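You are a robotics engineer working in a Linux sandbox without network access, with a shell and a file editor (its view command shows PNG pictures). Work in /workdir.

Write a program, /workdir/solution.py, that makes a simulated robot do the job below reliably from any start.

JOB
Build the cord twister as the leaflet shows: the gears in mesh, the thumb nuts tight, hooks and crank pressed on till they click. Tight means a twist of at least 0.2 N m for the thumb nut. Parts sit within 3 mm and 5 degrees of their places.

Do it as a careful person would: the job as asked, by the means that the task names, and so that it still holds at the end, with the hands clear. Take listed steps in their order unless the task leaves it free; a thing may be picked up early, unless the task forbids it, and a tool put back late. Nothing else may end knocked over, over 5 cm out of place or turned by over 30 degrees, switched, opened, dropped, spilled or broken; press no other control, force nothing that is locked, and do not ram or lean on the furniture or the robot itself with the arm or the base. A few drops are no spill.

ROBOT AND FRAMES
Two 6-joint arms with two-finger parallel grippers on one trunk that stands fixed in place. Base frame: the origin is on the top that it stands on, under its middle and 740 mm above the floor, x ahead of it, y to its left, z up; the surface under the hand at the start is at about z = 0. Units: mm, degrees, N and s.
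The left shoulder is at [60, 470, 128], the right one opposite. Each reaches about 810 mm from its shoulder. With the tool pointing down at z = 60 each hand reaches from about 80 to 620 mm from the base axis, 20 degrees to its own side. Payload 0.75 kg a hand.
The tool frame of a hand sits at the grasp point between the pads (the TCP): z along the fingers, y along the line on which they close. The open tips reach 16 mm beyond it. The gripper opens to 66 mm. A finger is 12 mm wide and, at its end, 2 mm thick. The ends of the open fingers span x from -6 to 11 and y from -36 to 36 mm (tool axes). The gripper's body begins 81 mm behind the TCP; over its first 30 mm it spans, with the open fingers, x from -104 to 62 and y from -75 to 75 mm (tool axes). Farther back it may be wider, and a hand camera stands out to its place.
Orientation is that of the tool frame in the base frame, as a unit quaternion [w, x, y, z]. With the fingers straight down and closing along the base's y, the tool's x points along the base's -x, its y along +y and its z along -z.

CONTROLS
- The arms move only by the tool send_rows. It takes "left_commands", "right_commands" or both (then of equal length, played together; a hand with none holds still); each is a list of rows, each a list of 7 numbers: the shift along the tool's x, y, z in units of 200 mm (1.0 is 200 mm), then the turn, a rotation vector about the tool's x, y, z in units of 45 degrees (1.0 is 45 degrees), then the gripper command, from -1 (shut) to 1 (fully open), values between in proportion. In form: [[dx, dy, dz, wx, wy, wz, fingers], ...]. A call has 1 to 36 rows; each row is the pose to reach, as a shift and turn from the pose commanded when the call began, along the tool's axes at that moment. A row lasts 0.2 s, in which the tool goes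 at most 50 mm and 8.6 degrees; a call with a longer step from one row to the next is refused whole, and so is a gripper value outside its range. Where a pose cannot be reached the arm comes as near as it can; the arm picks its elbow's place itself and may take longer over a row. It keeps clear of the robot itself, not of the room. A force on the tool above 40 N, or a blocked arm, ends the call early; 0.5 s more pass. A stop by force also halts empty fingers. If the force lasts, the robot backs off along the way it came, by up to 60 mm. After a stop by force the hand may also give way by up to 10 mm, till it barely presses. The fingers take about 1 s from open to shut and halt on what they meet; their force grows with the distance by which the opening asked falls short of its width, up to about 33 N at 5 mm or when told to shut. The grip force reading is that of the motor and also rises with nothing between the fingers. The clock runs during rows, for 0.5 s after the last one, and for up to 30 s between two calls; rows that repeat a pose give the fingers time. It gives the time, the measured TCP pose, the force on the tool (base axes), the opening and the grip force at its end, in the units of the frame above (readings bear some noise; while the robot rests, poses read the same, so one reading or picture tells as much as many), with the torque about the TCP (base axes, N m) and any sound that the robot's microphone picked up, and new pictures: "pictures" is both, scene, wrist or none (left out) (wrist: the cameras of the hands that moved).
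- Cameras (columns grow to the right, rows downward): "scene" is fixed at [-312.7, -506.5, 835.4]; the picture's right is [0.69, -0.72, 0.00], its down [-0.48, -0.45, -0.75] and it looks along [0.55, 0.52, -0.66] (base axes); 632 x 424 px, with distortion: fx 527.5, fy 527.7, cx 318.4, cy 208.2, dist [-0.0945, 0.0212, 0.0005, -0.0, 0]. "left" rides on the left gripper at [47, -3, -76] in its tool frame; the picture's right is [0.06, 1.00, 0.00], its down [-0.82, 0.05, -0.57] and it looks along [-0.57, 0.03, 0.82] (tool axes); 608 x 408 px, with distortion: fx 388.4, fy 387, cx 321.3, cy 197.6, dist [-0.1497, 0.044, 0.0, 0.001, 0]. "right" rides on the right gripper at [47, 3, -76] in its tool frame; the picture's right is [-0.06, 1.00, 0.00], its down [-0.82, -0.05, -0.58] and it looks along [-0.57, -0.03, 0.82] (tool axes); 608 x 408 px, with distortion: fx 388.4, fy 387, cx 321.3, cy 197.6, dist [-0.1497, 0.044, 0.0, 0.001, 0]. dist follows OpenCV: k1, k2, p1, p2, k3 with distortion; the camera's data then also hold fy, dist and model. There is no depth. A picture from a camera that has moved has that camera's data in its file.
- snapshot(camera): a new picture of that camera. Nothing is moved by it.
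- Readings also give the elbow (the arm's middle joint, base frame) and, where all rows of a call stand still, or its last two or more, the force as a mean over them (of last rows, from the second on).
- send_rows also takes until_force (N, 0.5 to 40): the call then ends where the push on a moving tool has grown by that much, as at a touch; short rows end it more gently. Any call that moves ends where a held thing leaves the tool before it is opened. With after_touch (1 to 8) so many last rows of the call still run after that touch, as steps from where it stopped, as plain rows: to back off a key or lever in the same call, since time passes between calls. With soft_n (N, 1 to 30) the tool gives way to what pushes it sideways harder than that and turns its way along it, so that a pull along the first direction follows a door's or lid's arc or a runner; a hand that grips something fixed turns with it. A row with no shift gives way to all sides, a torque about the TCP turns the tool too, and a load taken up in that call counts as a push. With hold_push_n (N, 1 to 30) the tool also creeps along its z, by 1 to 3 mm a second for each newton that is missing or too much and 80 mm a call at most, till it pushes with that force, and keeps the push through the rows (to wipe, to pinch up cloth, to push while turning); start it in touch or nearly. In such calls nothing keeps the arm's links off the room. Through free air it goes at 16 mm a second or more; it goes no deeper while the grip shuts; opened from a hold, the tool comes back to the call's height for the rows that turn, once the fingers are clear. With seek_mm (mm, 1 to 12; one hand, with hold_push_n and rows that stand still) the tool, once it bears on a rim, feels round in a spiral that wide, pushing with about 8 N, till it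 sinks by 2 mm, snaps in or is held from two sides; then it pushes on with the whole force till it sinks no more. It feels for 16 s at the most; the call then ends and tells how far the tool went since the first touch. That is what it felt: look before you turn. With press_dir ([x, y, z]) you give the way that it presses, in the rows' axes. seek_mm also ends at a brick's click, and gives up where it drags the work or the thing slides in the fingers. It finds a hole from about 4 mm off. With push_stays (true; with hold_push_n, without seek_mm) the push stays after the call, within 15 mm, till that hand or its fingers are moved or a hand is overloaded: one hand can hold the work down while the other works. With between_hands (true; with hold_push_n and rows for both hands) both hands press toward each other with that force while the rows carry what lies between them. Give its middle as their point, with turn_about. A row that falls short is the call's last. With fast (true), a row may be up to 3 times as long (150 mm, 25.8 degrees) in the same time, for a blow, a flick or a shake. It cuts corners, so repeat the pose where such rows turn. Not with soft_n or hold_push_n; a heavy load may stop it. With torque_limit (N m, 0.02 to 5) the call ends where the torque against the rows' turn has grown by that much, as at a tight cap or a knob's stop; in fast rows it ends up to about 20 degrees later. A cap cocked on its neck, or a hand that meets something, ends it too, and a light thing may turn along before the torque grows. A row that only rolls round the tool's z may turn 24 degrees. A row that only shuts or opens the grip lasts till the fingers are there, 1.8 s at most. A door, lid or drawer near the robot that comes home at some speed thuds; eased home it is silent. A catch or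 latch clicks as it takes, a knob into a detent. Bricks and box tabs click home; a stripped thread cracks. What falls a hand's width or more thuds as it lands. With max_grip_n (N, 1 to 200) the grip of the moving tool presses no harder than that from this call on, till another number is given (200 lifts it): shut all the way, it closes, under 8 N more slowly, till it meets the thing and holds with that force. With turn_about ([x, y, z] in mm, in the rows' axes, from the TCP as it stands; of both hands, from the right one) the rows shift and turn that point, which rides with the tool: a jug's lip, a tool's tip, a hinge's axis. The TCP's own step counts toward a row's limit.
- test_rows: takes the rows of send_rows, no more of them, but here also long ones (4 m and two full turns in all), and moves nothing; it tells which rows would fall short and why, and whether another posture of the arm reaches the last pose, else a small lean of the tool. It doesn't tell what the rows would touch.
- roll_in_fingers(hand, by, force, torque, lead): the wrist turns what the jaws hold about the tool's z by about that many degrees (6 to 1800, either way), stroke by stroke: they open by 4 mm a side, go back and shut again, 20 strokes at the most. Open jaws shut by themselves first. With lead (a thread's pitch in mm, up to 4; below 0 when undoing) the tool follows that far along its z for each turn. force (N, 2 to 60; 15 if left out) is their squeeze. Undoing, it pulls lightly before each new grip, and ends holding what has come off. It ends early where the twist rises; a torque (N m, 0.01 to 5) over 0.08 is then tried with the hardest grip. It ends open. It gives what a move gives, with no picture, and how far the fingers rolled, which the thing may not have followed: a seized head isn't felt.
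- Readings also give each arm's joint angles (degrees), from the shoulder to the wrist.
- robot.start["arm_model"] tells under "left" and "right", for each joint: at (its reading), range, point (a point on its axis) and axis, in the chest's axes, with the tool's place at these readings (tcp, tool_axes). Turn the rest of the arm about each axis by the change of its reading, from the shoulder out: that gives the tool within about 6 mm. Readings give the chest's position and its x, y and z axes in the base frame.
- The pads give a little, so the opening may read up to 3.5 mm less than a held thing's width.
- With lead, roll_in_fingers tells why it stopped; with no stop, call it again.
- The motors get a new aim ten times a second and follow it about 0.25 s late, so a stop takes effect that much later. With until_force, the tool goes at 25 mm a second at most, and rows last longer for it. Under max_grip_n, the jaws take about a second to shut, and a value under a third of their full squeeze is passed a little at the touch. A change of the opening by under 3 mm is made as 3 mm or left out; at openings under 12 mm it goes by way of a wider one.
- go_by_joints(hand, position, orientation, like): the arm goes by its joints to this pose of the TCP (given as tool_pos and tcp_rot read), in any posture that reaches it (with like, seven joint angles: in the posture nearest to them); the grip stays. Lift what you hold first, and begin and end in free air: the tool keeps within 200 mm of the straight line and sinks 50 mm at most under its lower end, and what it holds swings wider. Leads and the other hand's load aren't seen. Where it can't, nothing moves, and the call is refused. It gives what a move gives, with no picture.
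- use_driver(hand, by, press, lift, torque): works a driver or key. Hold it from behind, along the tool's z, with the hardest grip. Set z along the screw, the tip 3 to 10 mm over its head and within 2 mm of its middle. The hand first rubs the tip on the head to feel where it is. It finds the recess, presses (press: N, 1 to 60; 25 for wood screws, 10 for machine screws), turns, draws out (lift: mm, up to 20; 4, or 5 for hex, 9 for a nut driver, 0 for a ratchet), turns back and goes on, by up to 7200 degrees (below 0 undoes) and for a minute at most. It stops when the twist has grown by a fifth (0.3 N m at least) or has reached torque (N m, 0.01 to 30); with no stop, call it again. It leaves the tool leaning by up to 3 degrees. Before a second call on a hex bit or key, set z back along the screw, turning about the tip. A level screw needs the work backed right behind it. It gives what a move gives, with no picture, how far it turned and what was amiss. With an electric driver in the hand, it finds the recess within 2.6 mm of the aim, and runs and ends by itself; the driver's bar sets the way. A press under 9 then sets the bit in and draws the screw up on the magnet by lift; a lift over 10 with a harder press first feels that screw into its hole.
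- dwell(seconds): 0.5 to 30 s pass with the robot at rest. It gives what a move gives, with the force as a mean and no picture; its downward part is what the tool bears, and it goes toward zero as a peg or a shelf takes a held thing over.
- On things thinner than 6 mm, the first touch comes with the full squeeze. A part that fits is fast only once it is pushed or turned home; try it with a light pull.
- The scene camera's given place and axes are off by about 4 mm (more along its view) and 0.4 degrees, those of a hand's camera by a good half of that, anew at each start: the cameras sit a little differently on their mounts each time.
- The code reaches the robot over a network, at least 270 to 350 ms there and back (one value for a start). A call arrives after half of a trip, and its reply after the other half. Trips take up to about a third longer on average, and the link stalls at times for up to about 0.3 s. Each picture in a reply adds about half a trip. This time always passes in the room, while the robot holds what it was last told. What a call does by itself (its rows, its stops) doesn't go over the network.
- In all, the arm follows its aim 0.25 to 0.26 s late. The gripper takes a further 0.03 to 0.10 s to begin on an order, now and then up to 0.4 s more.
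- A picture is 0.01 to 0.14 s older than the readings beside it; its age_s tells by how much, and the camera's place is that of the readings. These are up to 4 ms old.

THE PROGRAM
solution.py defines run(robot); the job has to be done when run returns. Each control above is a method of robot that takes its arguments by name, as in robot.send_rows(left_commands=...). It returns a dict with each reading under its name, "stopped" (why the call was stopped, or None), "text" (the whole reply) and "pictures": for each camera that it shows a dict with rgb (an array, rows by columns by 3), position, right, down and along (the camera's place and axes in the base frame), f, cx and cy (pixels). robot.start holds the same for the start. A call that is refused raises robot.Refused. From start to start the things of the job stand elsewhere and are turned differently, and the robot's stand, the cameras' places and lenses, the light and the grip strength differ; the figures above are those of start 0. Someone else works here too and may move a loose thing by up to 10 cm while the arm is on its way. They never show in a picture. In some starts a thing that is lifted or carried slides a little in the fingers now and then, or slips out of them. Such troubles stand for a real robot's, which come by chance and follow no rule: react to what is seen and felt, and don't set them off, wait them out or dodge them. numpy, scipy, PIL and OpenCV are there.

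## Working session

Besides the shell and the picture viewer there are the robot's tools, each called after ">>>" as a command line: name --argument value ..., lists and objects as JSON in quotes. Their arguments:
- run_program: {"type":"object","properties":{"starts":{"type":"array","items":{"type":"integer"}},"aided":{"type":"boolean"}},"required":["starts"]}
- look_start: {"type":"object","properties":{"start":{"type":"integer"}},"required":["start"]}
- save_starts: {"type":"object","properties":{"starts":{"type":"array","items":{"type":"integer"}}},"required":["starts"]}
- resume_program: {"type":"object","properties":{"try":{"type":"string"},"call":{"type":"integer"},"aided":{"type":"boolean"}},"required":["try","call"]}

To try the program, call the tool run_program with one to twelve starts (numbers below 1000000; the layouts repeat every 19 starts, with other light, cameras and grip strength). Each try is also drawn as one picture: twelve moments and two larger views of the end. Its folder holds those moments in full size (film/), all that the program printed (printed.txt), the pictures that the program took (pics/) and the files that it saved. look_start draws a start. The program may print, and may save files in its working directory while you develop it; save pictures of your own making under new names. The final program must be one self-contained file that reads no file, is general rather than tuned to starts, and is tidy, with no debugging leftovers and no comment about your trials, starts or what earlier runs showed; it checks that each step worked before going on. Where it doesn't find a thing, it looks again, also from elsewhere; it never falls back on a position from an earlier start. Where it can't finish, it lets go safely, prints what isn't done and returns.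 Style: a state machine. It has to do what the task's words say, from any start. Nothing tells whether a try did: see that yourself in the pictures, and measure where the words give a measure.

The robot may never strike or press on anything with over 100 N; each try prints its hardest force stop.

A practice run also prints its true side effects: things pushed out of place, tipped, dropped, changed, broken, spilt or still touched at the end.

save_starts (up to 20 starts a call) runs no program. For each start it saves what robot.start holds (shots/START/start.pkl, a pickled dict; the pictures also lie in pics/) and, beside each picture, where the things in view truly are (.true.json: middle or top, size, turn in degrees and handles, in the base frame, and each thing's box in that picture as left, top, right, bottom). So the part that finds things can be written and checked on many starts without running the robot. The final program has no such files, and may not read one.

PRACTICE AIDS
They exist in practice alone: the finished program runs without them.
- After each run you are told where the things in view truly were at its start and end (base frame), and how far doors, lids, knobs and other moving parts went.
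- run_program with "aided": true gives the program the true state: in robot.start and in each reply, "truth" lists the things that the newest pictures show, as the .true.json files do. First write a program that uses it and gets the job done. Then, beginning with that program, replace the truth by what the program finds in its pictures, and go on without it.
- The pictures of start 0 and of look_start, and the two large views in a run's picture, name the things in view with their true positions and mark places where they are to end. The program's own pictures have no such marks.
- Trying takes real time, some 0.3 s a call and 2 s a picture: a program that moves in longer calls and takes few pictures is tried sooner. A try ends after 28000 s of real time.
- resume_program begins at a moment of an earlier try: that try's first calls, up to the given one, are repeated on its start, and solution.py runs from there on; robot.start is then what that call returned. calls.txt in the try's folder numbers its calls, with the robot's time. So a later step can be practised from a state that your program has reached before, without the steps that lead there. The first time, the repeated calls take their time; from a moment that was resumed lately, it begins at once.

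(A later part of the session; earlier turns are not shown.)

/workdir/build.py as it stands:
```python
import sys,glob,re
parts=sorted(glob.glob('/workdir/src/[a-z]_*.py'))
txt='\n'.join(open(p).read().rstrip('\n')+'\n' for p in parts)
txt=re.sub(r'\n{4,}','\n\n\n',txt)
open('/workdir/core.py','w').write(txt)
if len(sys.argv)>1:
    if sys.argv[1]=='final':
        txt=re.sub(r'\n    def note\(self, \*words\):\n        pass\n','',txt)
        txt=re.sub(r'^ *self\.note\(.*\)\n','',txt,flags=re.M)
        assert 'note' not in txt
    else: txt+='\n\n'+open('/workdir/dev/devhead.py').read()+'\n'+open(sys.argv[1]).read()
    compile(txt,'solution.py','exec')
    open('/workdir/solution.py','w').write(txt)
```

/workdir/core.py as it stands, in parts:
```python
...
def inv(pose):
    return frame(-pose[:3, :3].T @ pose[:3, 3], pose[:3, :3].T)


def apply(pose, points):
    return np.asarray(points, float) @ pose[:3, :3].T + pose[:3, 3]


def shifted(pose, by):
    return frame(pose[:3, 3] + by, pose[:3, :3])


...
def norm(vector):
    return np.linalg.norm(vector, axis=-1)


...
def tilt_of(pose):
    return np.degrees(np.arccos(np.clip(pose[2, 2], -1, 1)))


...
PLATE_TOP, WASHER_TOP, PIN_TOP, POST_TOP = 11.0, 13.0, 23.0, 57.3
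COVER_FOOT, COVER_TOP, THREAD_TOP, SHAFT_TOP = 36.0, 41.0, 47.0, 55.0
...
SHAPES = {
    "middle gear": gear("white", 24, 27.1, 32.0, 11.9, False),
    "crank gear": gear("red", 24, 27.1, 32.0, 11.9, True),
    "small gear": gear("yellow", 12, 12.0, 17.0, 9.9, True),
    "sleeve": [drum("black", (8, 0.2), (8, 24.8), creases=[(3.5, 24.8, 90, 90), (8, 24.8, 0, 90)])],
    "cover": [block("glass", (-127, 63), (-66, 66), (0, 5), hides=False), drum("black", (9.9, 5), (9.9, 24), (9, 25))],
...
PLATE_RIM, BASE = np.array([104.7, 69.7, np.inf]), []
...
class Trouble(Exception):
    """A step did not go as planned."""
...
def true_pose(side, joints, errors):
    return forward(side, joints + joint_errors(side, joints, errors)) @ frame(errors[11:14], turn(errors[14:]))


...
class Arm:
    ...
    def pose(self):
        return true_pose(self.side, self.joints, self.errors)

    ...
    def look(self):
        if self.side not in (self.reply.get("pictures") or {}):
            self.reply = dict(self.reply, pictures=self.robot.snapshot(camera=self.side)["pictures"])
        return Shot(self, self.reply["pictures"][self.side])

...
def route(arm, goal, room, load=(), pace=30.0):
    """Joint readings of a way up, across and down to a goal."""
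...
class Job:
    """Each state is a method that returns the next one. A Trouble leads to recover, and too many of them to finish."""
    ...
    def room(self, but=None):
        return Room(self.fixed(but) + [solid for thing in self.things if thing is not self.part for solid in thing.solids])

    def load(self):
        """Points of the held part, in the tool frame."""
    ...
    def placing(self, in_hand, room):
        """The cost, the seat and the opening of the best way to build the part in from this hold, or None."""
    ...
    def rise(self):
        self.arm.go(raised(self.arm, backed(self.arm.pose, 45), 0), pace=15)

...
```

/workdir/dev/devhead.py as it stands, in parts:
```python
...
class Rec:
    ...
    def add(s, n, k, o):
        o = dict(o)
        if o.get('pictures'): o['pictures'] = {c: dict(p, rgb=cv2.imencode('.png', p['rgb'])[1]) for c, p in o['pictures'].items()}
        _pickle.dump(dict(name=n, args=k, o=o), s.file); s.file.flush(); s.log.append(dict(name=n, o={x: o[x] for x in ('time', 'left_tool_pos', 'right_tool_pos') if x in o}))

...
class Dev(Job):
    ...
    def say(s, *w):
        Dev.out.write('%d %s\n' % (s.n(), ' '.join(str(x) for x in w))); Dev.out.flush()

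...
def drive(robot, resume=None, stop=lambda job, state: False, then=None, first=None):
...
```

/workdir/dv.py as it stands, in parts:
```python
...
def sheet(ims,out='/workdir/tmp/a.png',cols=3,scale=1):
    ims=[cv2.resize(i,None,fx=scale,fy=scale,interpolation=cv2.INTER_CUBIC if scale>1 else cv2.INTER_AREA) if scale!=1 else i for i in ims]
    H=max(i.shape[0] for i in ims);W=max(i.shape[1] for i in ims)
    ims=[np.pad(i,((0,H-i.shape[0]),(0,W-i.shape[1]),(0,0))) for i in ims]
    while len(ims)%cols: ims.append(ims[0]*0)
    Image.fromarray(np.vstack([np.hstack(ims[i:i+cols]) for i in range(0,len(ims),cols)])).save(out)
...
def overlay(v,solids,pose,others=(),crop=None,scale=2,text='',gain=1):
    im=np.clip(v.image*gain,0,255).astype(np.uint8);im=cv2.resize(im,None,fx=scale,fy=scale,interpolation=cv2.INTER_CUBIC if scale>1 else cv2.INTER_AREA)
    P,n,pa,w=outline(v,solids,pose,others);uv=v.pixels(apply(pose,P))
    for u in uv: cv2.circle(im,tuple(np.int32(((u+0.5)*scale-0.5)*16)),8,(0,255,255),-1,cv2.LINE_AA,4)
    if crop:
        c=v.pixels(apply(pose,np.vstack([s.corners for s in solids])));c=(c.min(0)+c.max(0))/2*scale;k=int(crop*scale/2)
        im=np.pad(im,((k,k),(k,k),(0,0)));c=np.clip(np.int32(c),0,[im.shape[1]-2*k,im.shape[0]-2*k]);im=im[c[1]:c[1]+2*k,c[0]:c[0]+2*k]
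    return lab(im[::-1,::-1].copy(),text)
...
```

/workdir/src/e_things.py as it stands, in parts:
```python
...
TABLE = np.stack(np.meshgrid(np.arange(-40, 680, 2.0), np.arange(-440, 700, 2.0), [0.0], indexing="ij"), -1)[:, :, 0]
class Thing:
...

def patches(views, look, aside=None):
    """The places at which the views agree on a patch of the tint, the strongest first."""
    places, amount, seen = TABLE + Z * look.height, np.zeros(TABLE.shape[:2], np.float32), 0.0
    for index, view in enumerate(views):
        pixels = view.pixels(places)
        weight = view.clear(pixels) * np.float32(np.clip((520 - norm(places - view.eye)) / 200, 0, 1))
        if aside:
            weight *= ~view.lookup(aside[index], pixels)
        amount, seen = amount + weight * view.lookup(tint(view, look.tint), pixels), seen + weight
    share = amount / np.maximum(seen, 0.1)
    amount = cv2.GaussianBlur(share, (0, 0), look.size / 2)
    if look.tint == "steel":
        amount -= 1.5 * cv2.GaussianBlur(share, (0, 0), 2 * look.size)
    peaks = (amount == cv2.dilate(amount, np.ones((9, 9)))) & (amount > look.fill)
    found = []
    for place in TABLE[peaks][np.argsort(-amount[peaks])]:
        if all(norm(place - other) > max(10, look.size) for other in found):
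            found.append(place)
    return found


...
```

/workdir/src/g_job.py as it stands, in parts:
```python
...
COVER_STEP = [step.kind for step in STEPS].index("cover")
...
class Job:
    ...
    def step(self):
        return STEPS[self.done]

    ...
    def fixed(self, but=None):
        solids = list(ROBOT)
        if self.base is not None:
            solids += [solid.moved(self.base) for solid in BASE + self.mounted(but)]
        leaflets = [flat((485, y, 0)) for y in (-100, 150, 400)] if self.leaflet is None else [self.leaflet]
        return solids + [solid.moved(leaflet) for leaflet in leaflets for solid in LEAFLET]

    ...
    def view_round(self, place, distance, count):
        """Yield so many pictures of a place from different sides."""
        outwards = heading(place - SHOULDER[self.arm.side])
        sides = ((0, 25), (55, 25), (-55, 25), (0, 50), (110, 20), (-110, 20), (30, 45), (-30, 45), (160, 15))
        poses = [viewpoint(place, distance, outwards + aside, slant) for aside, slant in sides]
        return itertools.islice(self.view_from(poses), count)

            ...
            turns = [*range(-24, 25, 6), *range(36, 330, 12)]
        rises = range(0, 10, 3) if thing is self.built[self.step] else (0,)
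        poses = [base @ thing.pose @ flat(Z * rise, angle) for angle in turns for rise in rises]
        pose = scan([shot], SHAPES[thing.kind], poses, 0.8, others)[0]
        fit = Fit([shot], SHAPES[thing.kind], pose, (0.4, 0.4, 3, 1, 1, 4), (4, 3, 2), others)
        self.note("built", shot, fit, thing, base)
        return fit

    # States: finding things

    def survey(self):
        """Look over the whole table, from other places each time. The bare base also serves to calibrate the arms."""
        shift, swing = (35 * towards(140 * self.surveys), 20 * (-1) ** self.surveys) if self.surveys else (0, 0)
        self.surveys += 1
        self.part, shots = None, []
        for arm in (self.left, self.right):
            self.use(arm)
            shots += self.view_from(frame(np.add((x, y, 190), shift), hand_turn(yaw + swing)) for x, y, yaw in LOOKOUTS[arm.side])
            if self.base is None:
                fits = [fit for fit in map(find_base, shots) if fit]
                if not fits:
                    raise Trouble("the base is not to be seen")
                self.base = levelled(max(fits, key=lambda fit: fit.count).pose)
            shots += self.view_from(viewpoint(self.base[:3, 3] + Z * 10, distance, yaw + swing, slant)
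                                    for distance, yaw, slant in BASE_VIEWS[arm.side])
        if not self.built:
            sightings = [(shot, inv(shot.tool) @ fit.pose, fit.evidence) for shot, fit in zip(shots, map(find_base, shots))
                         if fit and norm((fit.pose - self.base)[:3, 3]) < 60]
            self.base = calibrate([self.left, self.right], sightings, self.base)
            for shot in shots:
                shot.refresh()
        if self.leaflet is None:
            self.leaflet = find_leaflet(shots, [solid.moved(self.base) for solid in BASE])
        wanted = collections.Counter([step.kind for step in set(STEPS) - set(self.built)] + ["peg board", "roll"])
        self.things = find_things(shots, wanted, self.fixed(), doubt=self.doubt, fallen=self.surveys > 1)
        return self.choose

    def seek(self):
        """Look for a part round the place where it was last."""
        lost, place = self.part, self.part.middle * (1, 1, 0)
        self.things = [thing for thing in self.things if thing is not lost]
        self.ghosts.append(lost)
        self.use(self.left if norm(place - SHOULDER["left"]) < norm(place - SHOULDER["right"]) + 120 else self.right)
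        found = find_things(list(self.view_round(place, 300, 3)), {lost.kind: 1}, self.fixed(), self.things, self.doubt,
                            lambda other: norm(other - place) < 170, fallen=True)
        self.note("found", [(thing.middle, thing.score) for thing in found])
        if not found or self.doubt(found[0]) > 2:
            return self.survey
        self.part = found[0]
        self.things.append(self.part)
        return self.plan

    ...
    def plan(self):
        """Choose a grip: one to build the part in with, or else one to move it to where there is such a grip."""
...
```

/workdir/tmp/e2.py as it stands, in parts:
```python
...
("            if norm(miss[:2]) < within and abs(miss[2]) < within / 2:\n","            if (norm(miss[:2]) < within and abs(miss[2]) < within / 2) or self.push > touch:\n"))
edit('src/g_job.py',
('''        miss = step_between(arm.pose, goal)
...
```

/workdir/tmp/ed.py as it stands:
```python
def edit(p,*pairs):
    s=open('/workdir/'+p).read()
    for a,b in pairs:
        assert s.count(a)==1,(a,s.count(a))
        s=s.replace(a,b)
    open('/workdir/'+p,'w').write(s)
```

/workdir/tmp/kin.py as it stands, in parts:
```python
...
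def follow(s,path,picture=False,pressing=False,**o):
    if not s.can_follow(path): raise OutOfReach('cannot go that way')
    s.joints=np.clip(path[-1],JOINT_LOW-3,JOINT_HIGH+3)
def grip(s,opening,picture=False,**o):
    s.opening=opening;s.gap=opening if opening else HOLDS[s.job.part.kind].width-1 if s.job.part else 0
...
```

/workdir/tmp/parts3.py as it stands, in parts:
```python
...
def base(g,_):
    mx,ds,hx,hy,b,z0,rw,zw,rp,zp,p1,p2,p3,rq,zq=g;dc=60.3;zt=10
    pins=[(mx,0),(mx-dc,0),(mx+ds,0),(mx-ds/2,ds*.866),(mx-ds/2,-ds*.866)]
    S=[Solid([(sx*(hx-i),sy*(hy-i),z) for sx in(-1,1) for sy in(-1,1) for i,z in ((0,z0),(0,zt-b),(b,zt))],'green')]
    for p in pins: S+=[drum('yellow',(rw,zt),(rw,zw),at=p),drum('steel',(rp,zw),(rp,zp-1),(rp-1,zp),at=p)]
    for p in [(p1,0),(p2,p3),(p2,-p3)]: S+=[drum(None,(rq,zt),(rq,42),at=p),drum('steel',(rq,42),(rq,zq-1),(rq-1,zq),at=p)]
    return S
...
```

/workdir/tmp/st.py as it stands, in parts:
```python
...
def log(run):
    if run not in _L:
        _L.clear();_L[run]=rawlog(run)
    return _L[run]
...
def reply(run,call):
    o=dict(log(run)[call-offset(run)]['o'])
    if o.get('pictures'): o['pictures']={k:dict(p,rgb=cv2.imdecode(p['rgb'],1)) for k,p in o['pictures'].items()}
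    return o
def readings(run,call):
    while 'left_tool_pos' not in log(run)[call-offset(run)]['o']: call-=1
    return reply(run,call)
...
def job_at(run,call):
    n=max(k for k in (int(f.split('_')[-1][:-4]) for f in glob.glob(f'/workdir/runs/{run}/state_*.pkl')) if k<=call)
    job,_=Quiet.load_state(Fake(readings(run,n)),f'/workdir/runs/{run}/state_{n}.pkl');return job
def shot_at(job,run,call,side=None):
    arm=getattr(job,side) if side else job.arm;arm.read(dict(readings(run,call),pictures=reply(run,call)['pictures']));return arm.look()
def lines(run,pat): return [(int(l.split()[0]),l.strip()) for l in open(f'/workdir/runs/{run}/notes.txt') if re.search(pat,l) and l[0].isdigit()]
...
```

```bash
cd /workdir && sed -n 175,274p src/e_things.py; cat dev/drops.py; grep -n "def tint" -A48 src/b_vision.py
```

```text
def clutter(place, views, explained):
    """The share of unexplained detail round a place."""
    around, rough = np.vstack([place + ring(radius, 0, 64) for radius in (28, 32, 36, 40)]), []
    for view in views:
        pixels = view.pixels(around)
        free = view.clear(pixels) & (view.lookup(cv2.dilate(np.uint8(view.covered(explained)), np.ones((9, 9))), pixels) == 0)
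        rough += list(view.lookup(tint(view, "rough"), pixels)[free])
    return sum(rough) / (len(rough) + 1)


def find_things(views, wanted, fixed, known=(), doubt=lambda thing: 0, where=lambda place: True, fallen=False):
    """Find so many things of each kind, the doubted ones last. The fixed solids and the known things are left aside."""
    found, aside = [], [view.covered(fixed) for view in views]

    def set_aside(thing):
        solids = {"peg board": [], "cover": thing.solids[1:]}.get(thing.kind, thing.solids)
        for view, mask in zip(views, aside):
            mask |= cv2.dilate(np.uint8(view.covered(solids)), np.ones((5, 5))) > 0

    for thing in known:
        set_aside(thing)
    for kind, look in LOOKS.items():
        if not wanted.get(kind):
            continue
        boards = [thing for thing in (*known, *found) if thing.kind == "peg board"]
        candidates = []
        places = [place for place in patches(views, look, aside)
                  if where(place) and norm(place) > 64 and min(norm((place - shoulder)[:2]) for shoulder in SHOULDER.values()) < 680]
        for place in places[:8 + 2 * wanted[kind]]:
            poses = [shifted(pose, place) for pose in look.poses + FALLEN.get(kind, []) * fallen]
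            near = [board for board in boards if np.all(abs(apply(inv(board.pose), place)[:2]) < (125, 55))]
            if any(np.all(abs(apply(inv(board.pose), place)[:2]) < (104, 34)) for board in near) and kind != "roll":
                poses += [shifted(pose, Z * 8) for pose in poses]
            chosen = best_views(views, place + ring(2 * look.size, look.height), 3, aside)
            if chosen:
                others = [solid for other in (*known, *found) for solid in other.solids
                          if other in near or kind == "hook" and norm(other.middle - place) < 180]
                thing = identify(kind, chosen, poses, 6 + 0.6 * look.size, others)
                if kind == "hook":
                    thing.score *= min(1, sheen(thing.pose, chosen) / 0.6)
                    thing.score *= 1 - 1.5 * clutter(thing.middle, chosen, [*fixed, *others])
                candidates.append(thing)
        count = 0
        for thing in sorted(candidates, key=lambda thing: 0.15 * doubt(thing) - thing.score):
            rivals = [other for other in (*known, *found) if other.kind == kind or other.kind not in ("peg board", "cover")]
            if count < wanted[kind] and thing.score > look.far and all(
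                    norm(thing.middle - other.middle) > 18 for other in rivals):
                found.append(thing)
                set_aside(thing)
                count += 1
        for view in views:
            view.slopes.clear()
    return found


def find_base(view):
    """The fit of the bare base, from the pattern of its brass washers, or None."""
    green, pins = tint(view, "green"), np.array([(*pin, 0) for pin in (MIDDLE_PIN, CRANK_PIN, *SMALL_PINS)])
    washers = np.array([place for place in patches([view], Look("yellow", 6, WASHER_TOP, 0.2))
                        if view.lookup(green, view.pixels(place + ring(15, PLATE_TOP))).mean() > 0.5])
    plate = np.array([(x, y, PLATE_TOP) for x in np.linspace(-95, 95, 9) for y in np.linspace(-60, 60, 7)])
    guesses = []
    for one, other in itertools.combinations(washers, 2):
        for first, second in itertools.permutations(pins, 2):
            if abs(norm(other - one) / norm(second - first) - 1) < 0.2:
                pose = flat((one + other) / 2, heading(other - one) - heading(second - first)) @ frame(-(first + second) / 2)
                misses = norm(apply(pose, pins)[:, None] - washers).min(0)
                pixels = view.pixels(apply(pose, plate))
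                greens = view.lookup(green, pixels)[view.clear(pixels)]
                guesses.append((np.maximum(0, 1 - misses / 12).sum() + 4 * greens.sum() / (len(greens) + 1), pose))
    guesses.sort(key=lambda guess: -guess[0])
    fits = [Fit([view], BASE, pose, (15, 15, 20, 5, 5, 5), (24, 16, 10, 6, 3, 2)) for _, pose in guesses[:3]]
    fits = [fit for fit in fits if fit.support > 0.7 and fit.count > 80]
    return max(fits, key=lambda fit: fit.support) if fits else None


def find_leaflet(views, fixed):
    """The leaflet's pose: where the rims of its prints are green inside and not outside. None if it is not seen."""
    marks, signs = [], []
    for corners in LEAFLET_PRINTS:
        for start, end in zip(corners, np.roll(corners, -1, 0)):
            outwards = unit(end - start)[::-1] * (-1, 1)
            for share, sign in itertools.product((0.25, 0.75), (1, -1)):
                marks.append((0, *(start + (end - start) * share - 6 * sign * outwards)))
                signs.append(sign)
    marks = apply(LEAFLET_FACE, marks)
    places = np.stack(np.meshgrid(np.arange(420, 680, 6.0), np.arange(-200, 500, 6.0), [0.0]), -1).reshape(-1, 1, 3)
    greens = [(view, tint(view, "green") & ~view.covered(fixed)) for view in views if view.camera[0, 2] > 0.35][:6]
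    best, best_score = None, 0.3
    for yaw in range(-18, 19, 3):
        points, amount, seen = places + apply(flat((0, 0, 0), yaw), marks), 0.0, 0.3
        for view, green in greens:
            pixels = view.pixels(points)
            amount, seen = amount + view.lookup(green, pixels) * view.clear(pixels), seen + view.clear(pixels)
        score = np.broadcast_to(amount / seen, points.shape[:2]) @ signs / (len(signs) / 2)
        if score.max() > best_score:
            best, best_score = flat(places[score.argmax(), 0], yaw), score.max()
    return best
STEPS[12:15] = []
_dropped = set()
_carry, _go_on, _seek = Job.carry, Job.go_on, Job.seek
_names = {'nut': 'thumb nut', 'sleeve': 'spacer sleeve', 'cover': 'cover plate', 'hook': 'cord hook', 'crank': 'hand crank'}


def carry(s):
    if s.done in _dropped or (s.done + int(abs(s.left.errors[0]) * 1000)) % 2: return _carry(s)
    way = s.placing(s.in_hand, s.room())
    if not way: return _carry(s)
    _dropped.add(s.done); rng = np.random.default_rng(int(abs(s.base[0, 3]) * 100) + s.done)
    path = route(s.arm, shifted(s.base @ way[1] @ inv(s.in_hand), Z * (s.step.entry + 22 - s.step.seat)), s.room(), s.load(), 22.0)
    k = int(rng.integers(3, 8)); s.arm.follow(path[:k]); s.arm.opening = s.arm.gap + 12; s.arm.follow(path[k:k + 3])
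    s.say(' DROP', s.part.kind, k, s.arm.pose[:3, 3])
    raise Trouble('dropped on purpose')


def go_on(s):
    s.fast |= s.step.kind == 'nut'
    return _go_on(s)


def seek(s):
    kind = s.part.kind; new = _seek(s)
    s.say(' truth', [(t['centre'], t['tilt']) for t in s.arm.reply.get('truth') or [] if t['name'] == _names.get(kind, kind)], 'mine', s.part and round(tilt_of(s.part.pose)))
    return new


Job.carry, Job.go_on, Job.seek = carry, go_on, seek


def _halt(job, name):
    return job.robot.log[-1]['o'].get('time', 0) > 2300 or job.troubles > 6.9


def run(robot):
    drive(robot, stop=_halt)
302:def tint(view, name):
303-    """Mask of one of the kit's colours, or of fine grey detail."""
304-    if name not in view.tints:
305-        image, shown = view.image, view.hidden == 0
306-        gold, red, light = (image[..., 1] - image[..., 2]) / level(image), redness(image), lightness(image)
307-        grey = cv2.erode(np.uint8((abs(red) < 0.13) & (abs(gold) < 0.15) & shown), np.ones((3, 3))) > 0
308-        dark = (light < np.percentile(light[shown], 75) - 0.7) & (abs(red) < 0.2) & (gold < 0.15)
309-        slope = np.hypot(cv2.Sobel(light, cv2.CV_32F, 1, 0), cv2.Sobel(light, cv2.CV_32F, 0, 1)) / 8
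310-        wood = (red > 0.14) & (red < 0.5) & (gold > 0.1) & (gold < 0.42)
311-        disc = cv2.getStructuringElement(cv2.MORPH_ELLIPSE, (41, 41))
312-        shaded = cv2.morphologyEx(cv2.blur(light, (3, 3)), cv2.MORPH_BLACKHAT, disc) > 0.2
313-        on_wood = cv2.morphologyEx(np.uint8(wood), cv2.MORPH_CLOSE, disc) > 0
314-        on_glass = cv2.dilate(np.uint8((red < -0.08) & (gold < 0) & ~dark), disc) > 0
315-        masks = {"yellow": (gold > 0.36) & (red > -0.05) & (red < 0.5), "red": red > 0.55, "wood": wood, "dark": dark,
316-                 "knob": dark & on_glass,
317-                 "green": (red < -0.15) & (gold - red > 0.2), "busy": grey & ~dark & (slope > 0.025),
318-                 "steel": grey & ~dark & ((slope > 0.025) | shaded | on_wood), "rough": (slope > 0.025) | dark}
319-        view.tints = {key: mask & shown for key, mask in masks.items()}
320-    return view.tints[name]
```

```bash
cd /workdir && cat > tmp/e3.py <<'E'
from ed import edit
edit('src/e_things.py',
('''def find_things(views, wanted, fixed, known=(), doubt=lambda thing: 0, where=lambda place: True, fallen=False):
    """Find so many things of each kind, the doubted ones last. The fixed solids and the known things are left aside."""
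    found, aside = [], [view.covered(fixed) for view in views]

    def set_aside(thing):
        solids = {"peg board": [], "cover": thing.solids[1:]}.get(thing.kind, thing.solids)
        for view, mask in zip(views, aside):
            mask |= cv2.dilate(np.uint8(view.covered(solids)), np.ones((5, 5))) > 0

''','''def find_things(views, wanted, fixed, known, doubt, where, fallen, floor=0.0):
    """Find so many things of each kind on a floor, the doubted ones last. What is fixed or known is left aside."""

    def covered(view, solids):
        return view.covered([solid for solid in solids if solid.corners[:, 2].max() > floor + 1])

    def set_aside(thing):
        solids = {"peg board": [], "cover": thing.solids[1:]}.get(thing.kind, thing.solids)
        for view, mask in zip(views, aside):
            mask |= cv2.dilate(np.uint8(covered(view, solids)), np.ones((5, 5))) > 0

    found, aside = [], [covered(view, fixed) for view in views]
'''),
("patches(views, look, aside)\n","patches(views, look, aside, floor)\n"),
("def patches(views, look, aside=None):","def patches(views, look, aside=None, floor=0.0):"),
("TABLE + Z * look.height, np","TABLE + Z * (floor + look.height), np"),
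("            found.append(place)\n","            found.append(place)\n"),
("    for place in TABLE[peaks][np.argsort(-amount[peaks])]:","    for place in TABLE[peaks][np.argsort(-amount[peaks])] + Z * floor:"),
)
edit('src/g_job.py',
('''    # States: finding things

''','''    def find(self, shots, wanted, known, where):
        """Find loose things on the table. Once one has been lost, those that are not there are sought on the base."""
        found = find_things(shots, wanted, self.fixed(), known, self.doubt, where, bool(self.ghosts) or self.surveys > 1)
        missing = wanted - collections.Counter(thing.kind for thing in found)
        if missing and self.ghosts:
            floor, middle, size = ((COVER_TOP, (-7, 0), (95, 66)) if self.done > COVER_STEP else (PLATE_TOP, (0, 0), (105, 70)))
            known = [*known, *found, *(Thing(thing.kind, self.base @ thing.pose) for thing in self.built.values())]
            found += find_things(shots, missing, self.fixed(), known, self.doubt,
                                 lambda place: all(abs(apply(inv(self.base), place)[:2] - middle) < size), True, floor)
        return found

    # States: finding things

'''),
("        self.things = find_things(shots, wanted, self.fixed(), doubt=self.doubt, fallen=self.surveys > 1)\n","        self.things = self.find(shots, wanted, [], lambda place: True)\n"),
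('''        found = find_things(list(self.view_round(place, 300, 3)), {lost.kind: 1}, self.fixed(), self.things, self.doubt,
                            lambda other: norm(other - place) < 170, fallen=True)
''','''        shots = list(self.view_round(place, 300, 3))
        found = self.find(shots, collections.Counter([lost.kind]), self.things, lambda other: norm(other - place) < 170)
'''))
E
PYTHONPATH=$PYTHONPATH:.:tmp python3 tmp/e3.py && python3 build.py; grep -n "def covered" -A16 src/b_vision.py; grep -l -E "DROP" runs/037*/notes.txt | while read f; do echo $f; tail -n 4 $f | cut -c1-150; done 2>/dev/null | head -0; for r in 57 59 60 61 63 65 66 68 70 71 73 75; do echo $r $(grep DROP runs/037_start$r/notes.txt | tail -1 | cut -c1-70) $(grep " truth" runs/037_start$r/notes.txt | tail -1 | cut -c1-150); done
```

```text
58:    def covered(self, solids):
59-        """Mask of where these solids are seen."""
60-        mask = np.zeros_like(self.hidden)
61-        for solid in solids:
62-            ahead = solid.corners[(solid.corners - self.eye) @ self.camera[:3, 2] > 20]
63-            if len(ahead):
64-                cv2.fillConvexPoly(mask, cv2.convexHull(np.int32(np.clip(self.pixels(ahead), -5000, 5000))), 1)
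65-        return mask > 0
66-
67-    def colours(self, pixels, image=None):
68-        grid = np.float32(pixels if pixels.ndim == 3 else pixels[None])
69-        found = cv2.remap(self.image if image is None else image, grid[..., 0], grid[..., 1], cv2.INTER_LINEAR,
70-                          borderMode=cv2.BORDER_REPLICATE)
71-        return found if pixels.ndim == 3 else found[0]
72-
73-
74-def white_balance(picture):
57 142 DROP small gear 5 [407.25 226.24 124.85] 477 truth [([315.0, 69.0, 34.0], 0), ([354.0, 138.0, 34.0], 0), ([394.0, 310.0, 11.0], 113)] mine 114
59 233 DROP small gear 4 [264.64 450.9 136.52] 452 truth [([175.0, 505.0, 11.0], 112), ([354.0, 136.0, 34.0], 0), ([296.0, 82.0, 34.0], 0)] mine 110
60 76 DROP crank gear 4 [244.84 369.77 136.68] 95 truth [([231.0, 440.0, 16.0], 131)] mine 0
61 726 DROP nut 5 [ 39.22 239.43 126.02] 638 truth [([221.0, 99.0, 7.0], 0), ([-30.0, 241.0, 7.0], 0), ([83.0, 327.0, 7.0], 0)] mine 0
63 322 DROP sleeve 7 [369.1 103.75 137.11] 340 truth [([314.0, 179.0, 24.0], 0), ([330.0, 175.0, 18.0], 90), ([449.0, 92.0, 13.0], 0)] mine 0
65 685 DROP nut 4 [114.54 182.66 126.58] 704 truth [([-6.0, 155.0, 7.0], 0), ([347.0, 88.0, 54.0], 0), ([287.0, 231.0, 54.0], 0)] mine 0
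66 639 DROP hook 6 [240.43 312.39 130.96] 657 truth [([428.0, -192.0, 8.0], 90), ([421.0, -54.0, 16.0], 90), ([234.0, 319.0, 8.0], 90)] mine 0
68 73 DROP crank gear 6 [347.56 274.5 128.45] 89 truth [([356.0, 392.0, 16.0], 131)] mine 0
70 752 DROP hook 7 [239.8 316.47 118.21] 763 truth [([242.0, 315.0, 8.0], 90), ([470.0, 8.0, 8.0], 90), ([326.0, 72.0, 67.0], 0)] mine 95
71 330 DROP sleeve 6 [412.69 271.7 126. ] 543 truth [([290.0, 97.0, 24.0], 0), ([494.0, 198.0, 7.0], 90), ([445.0, 105.0, 24.0], 0)] mine 91
73 75 DROP crank gear 7 [317.06 172.04 114.44] 94 truth [([354.0, 187.0, 32.0], 0)] mine 0
75 662 DROP nut 4 [485.32 482.35 132.06] 681 truth [([508.0, 521.0, 7.0], 0), ([442.0, 218.0, 54.0], 0), ([298.0, 162.0, 54.0], 0)] mine 0
```

```bash
cd /workdir && cat > tmp/e4.py <<'E'
from ed import edit
edit('src/g_job.py',
('''        """Find loose things on the table. Once one has been lost, those that are not there are sought on the base."""
''','''        """Find loose things on the table. A lost part that is not there is sought on top of the base."""
'''),
('''        missing = wanted - collections.Counter(thing.kind for thing in found)
        if missing and self.ghosts:
            floor, middle, size = ((COVER_TOP, (-7, 0), (95, 66)) if self.done > COVER_STEP else (PLATE_TOP, (0, 0), (105, 70)))
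''','''        kind, floor = self.step.kind, COVER_TOP if self.done > COVER_STEP else PLATE_TOP
        if self.ghosts and sum(thing.kind == kind for thing in found) < wanted.get(kind, 0):
'''),
('''find_things(shots, missing, self.fixed(), known, self.doubt,
                                 lambda place: all(abs(apply(inv(self.base), place)[:2] - middle) < size), True, floor)''',
'''find_things(shots, {kind: 1}, self.fixed(), known, self.doubt,
                                 lambda place: all(abs(apply(inv(self.base), place)[:2]) < PLATE_RIM[:2]), True, floor)'''),
("self.find(shots, collections.Counter([lost.kind]), self.things,","self.find(shots, {lost.kind: 1}, self.things,"))
E
PYTHONPATH=$PYTHONPATH:.:tmp python3 tmp/e4.py && python3 build.py; cat > tmp/q12.py <<'E'
from st import *
ims=[]
for run,k in (('037_start63',-1),('037_start73',-1)):
    d=lines(run,'DROP')[-1][0]
    a=[c for c,l in lines(run,'SEEK') if c>=d][0];n=[c for c,l in lines(run,' found ') if c>a][0]
    job=job_at(run,a);S=[]
    for c in range(a+1,n+1):
        r=reply(run,c)
        for k in (r.get('pictures') or {}):
            if 'left_tool_pos' in r: S.append(shot_at(job,run,c,k))
    lost=job.part;job.things=[t for t in job.things if t is not lost];job.ghosts.append(lost);place=lost.middle*(1,1,0)
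    t0=time.time();F=job.find(S,{lost.kind:1},job.things,lambda o:norm(o-place)<170)
    print(run,len(S),[(t.kind,t.middle.round(),round(t.score,2),round(tilt_of(t.pose))) for t in F],time.time()-t0)
    for s in S: ims.append(overlay(s,SHAPES[lost.kind],F[0].pose if F else lost.pose,scale=1))
    if F:
        job.part=F[0];job.things.append(F[0]);job.use=lambda arm:setattr(job,'arm',arm)
        try: job.plan();print(job.arm.side,job.choice,job.opening,job.direct)
        except Trouble as e: print(e)
sheet(ims,cols=3,scale=0.8)
E
PYTHONPATH=$PYTHONPATH:.:tmp python3 tmp/q12.py
```

```text
037_start63 3 [] 0.41680026054382324
037_start73 3 [('crank gear', array([354., 187.,  34.]), np.float64(0.89), 0)] 1.2980222702026367
left [315, 0] 38 True
```

View /workdir/tmp/a.png

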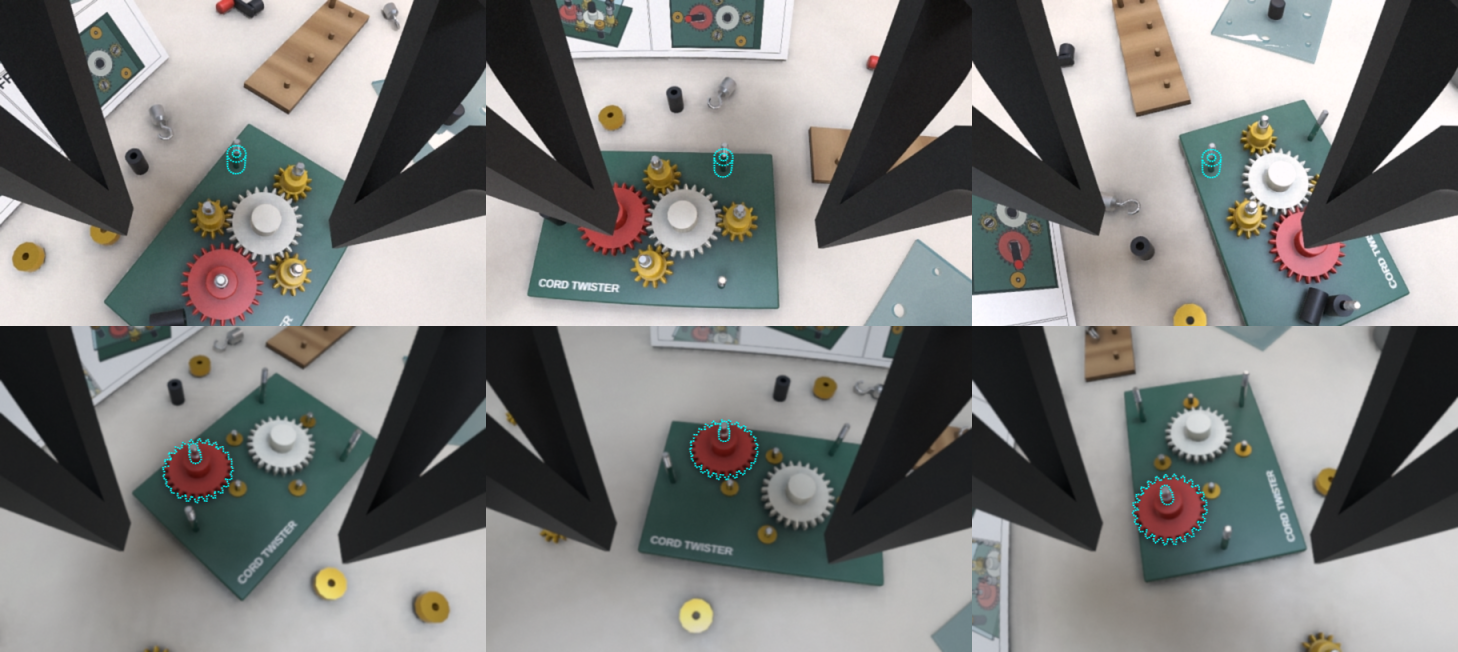

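```bash
cd /workdir && cat > dev/drops2.py <<'E'
_plan = {}
_carry, _seek, _recover = Job.carry, Job.seek, Job.recover
_names = {'nut': 'thumb nut', 'sleeve': 'spacer sleeve', 'cover': 'cover plate', 'hook': 'cord hook', 'crank': 'hand crank'}


def carry(s):
    if not _plan:
        rng = np.random.default_rng(int(abs(s.left.errors[0]) * 1e4))
        _plan.update(rng=rng, steps={int(rng.integers(9, 12)), int(rng.integers(15, 18))})
        if rng.random() < 0.25: _plan['steps'].add(int(rng.integers(0, 8)))
        if rng.random() < 0.3: _plan['steps'].add(18)
    if s.done not in _plan['steps']: return _carry(s)
    way = s.placing(s.in_hand, s.room())
    if not way: return _carry(s)
    _plan['steps'].remove(s.done)
    path = route(s.arm, shifted(s.base @ way[1] @ inv(s.in_hand), Z * (s.step.entry + 22 - s.step.seat)), s.room(), s.load(), 22.0)
    over = [k for k, q in enumerate(path) if all(abs(apply(inv(s.base), true_pose('left', q, s.arm.errors)[:3, 3])[:2]) < (85, 52))]
    k = int(_plan['rng'].choice(over[:6])) if over else len(path) - 1
    s.arm.follow(path[:k + 1]); s.arm.grip(s.arm.gap + 12)
    s.say(' DROP', s.part.kind, k, apply(inv(s.base), s.arm.pose[:3, 3]))
    raise Trouble('dropped on purpose')


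def seek(s):
    kind = s.part.kind; new = _seek(s)
    s.say(' truth', [(t['centre'], t['tilt']) for t in s.arm.reply.get('truth') or [] if t['name'] == _names.get(kind, kind)], 'mine', s.part and round(tilt_of(s.part.pose)))
    return new


def recover(s):
    if s.troubles > 4.9 and s.step.kind in ('nut', 'hook') and not s.holding and s.step not in s.built:
        s.say(' SKIPPED'); print('skipped', s.done)
        s.done = 15 if s.step.kind == 'nut' else 18
        s.troubles = 0
        s.things = [t for t in s.things if t is not s.part]
        if s.arm.pose[2, 3] < 100: s.rise()
        return s.choose
    return _recover(s)


Job.carry, Job.seek, Job.recover = carry, seek, recover


def _halt(job, name):
    return job.robot.log[-1]['o'].get('time', 0) > 2700 or job.troubles > 6.9


def run(robot):
    drive(robot, stop=_halt)
E
python3 build.py dev/drops2.py; export PYTHONPATH=$PYTHONPATH:.:tmp OMP_NUM_THREADS=1; python3 tmp/kin.py '038_start80,038_start82' 0 1
```

```text
038_start80 L4 done 19 puts 3 29s 0 [] 
038_start82 L6 done 19 puts 4 36s 1 [(15, 'locate', 'Trouble', 'the hook cannot be looked at', [460, 46, 8], 'r')] 
```

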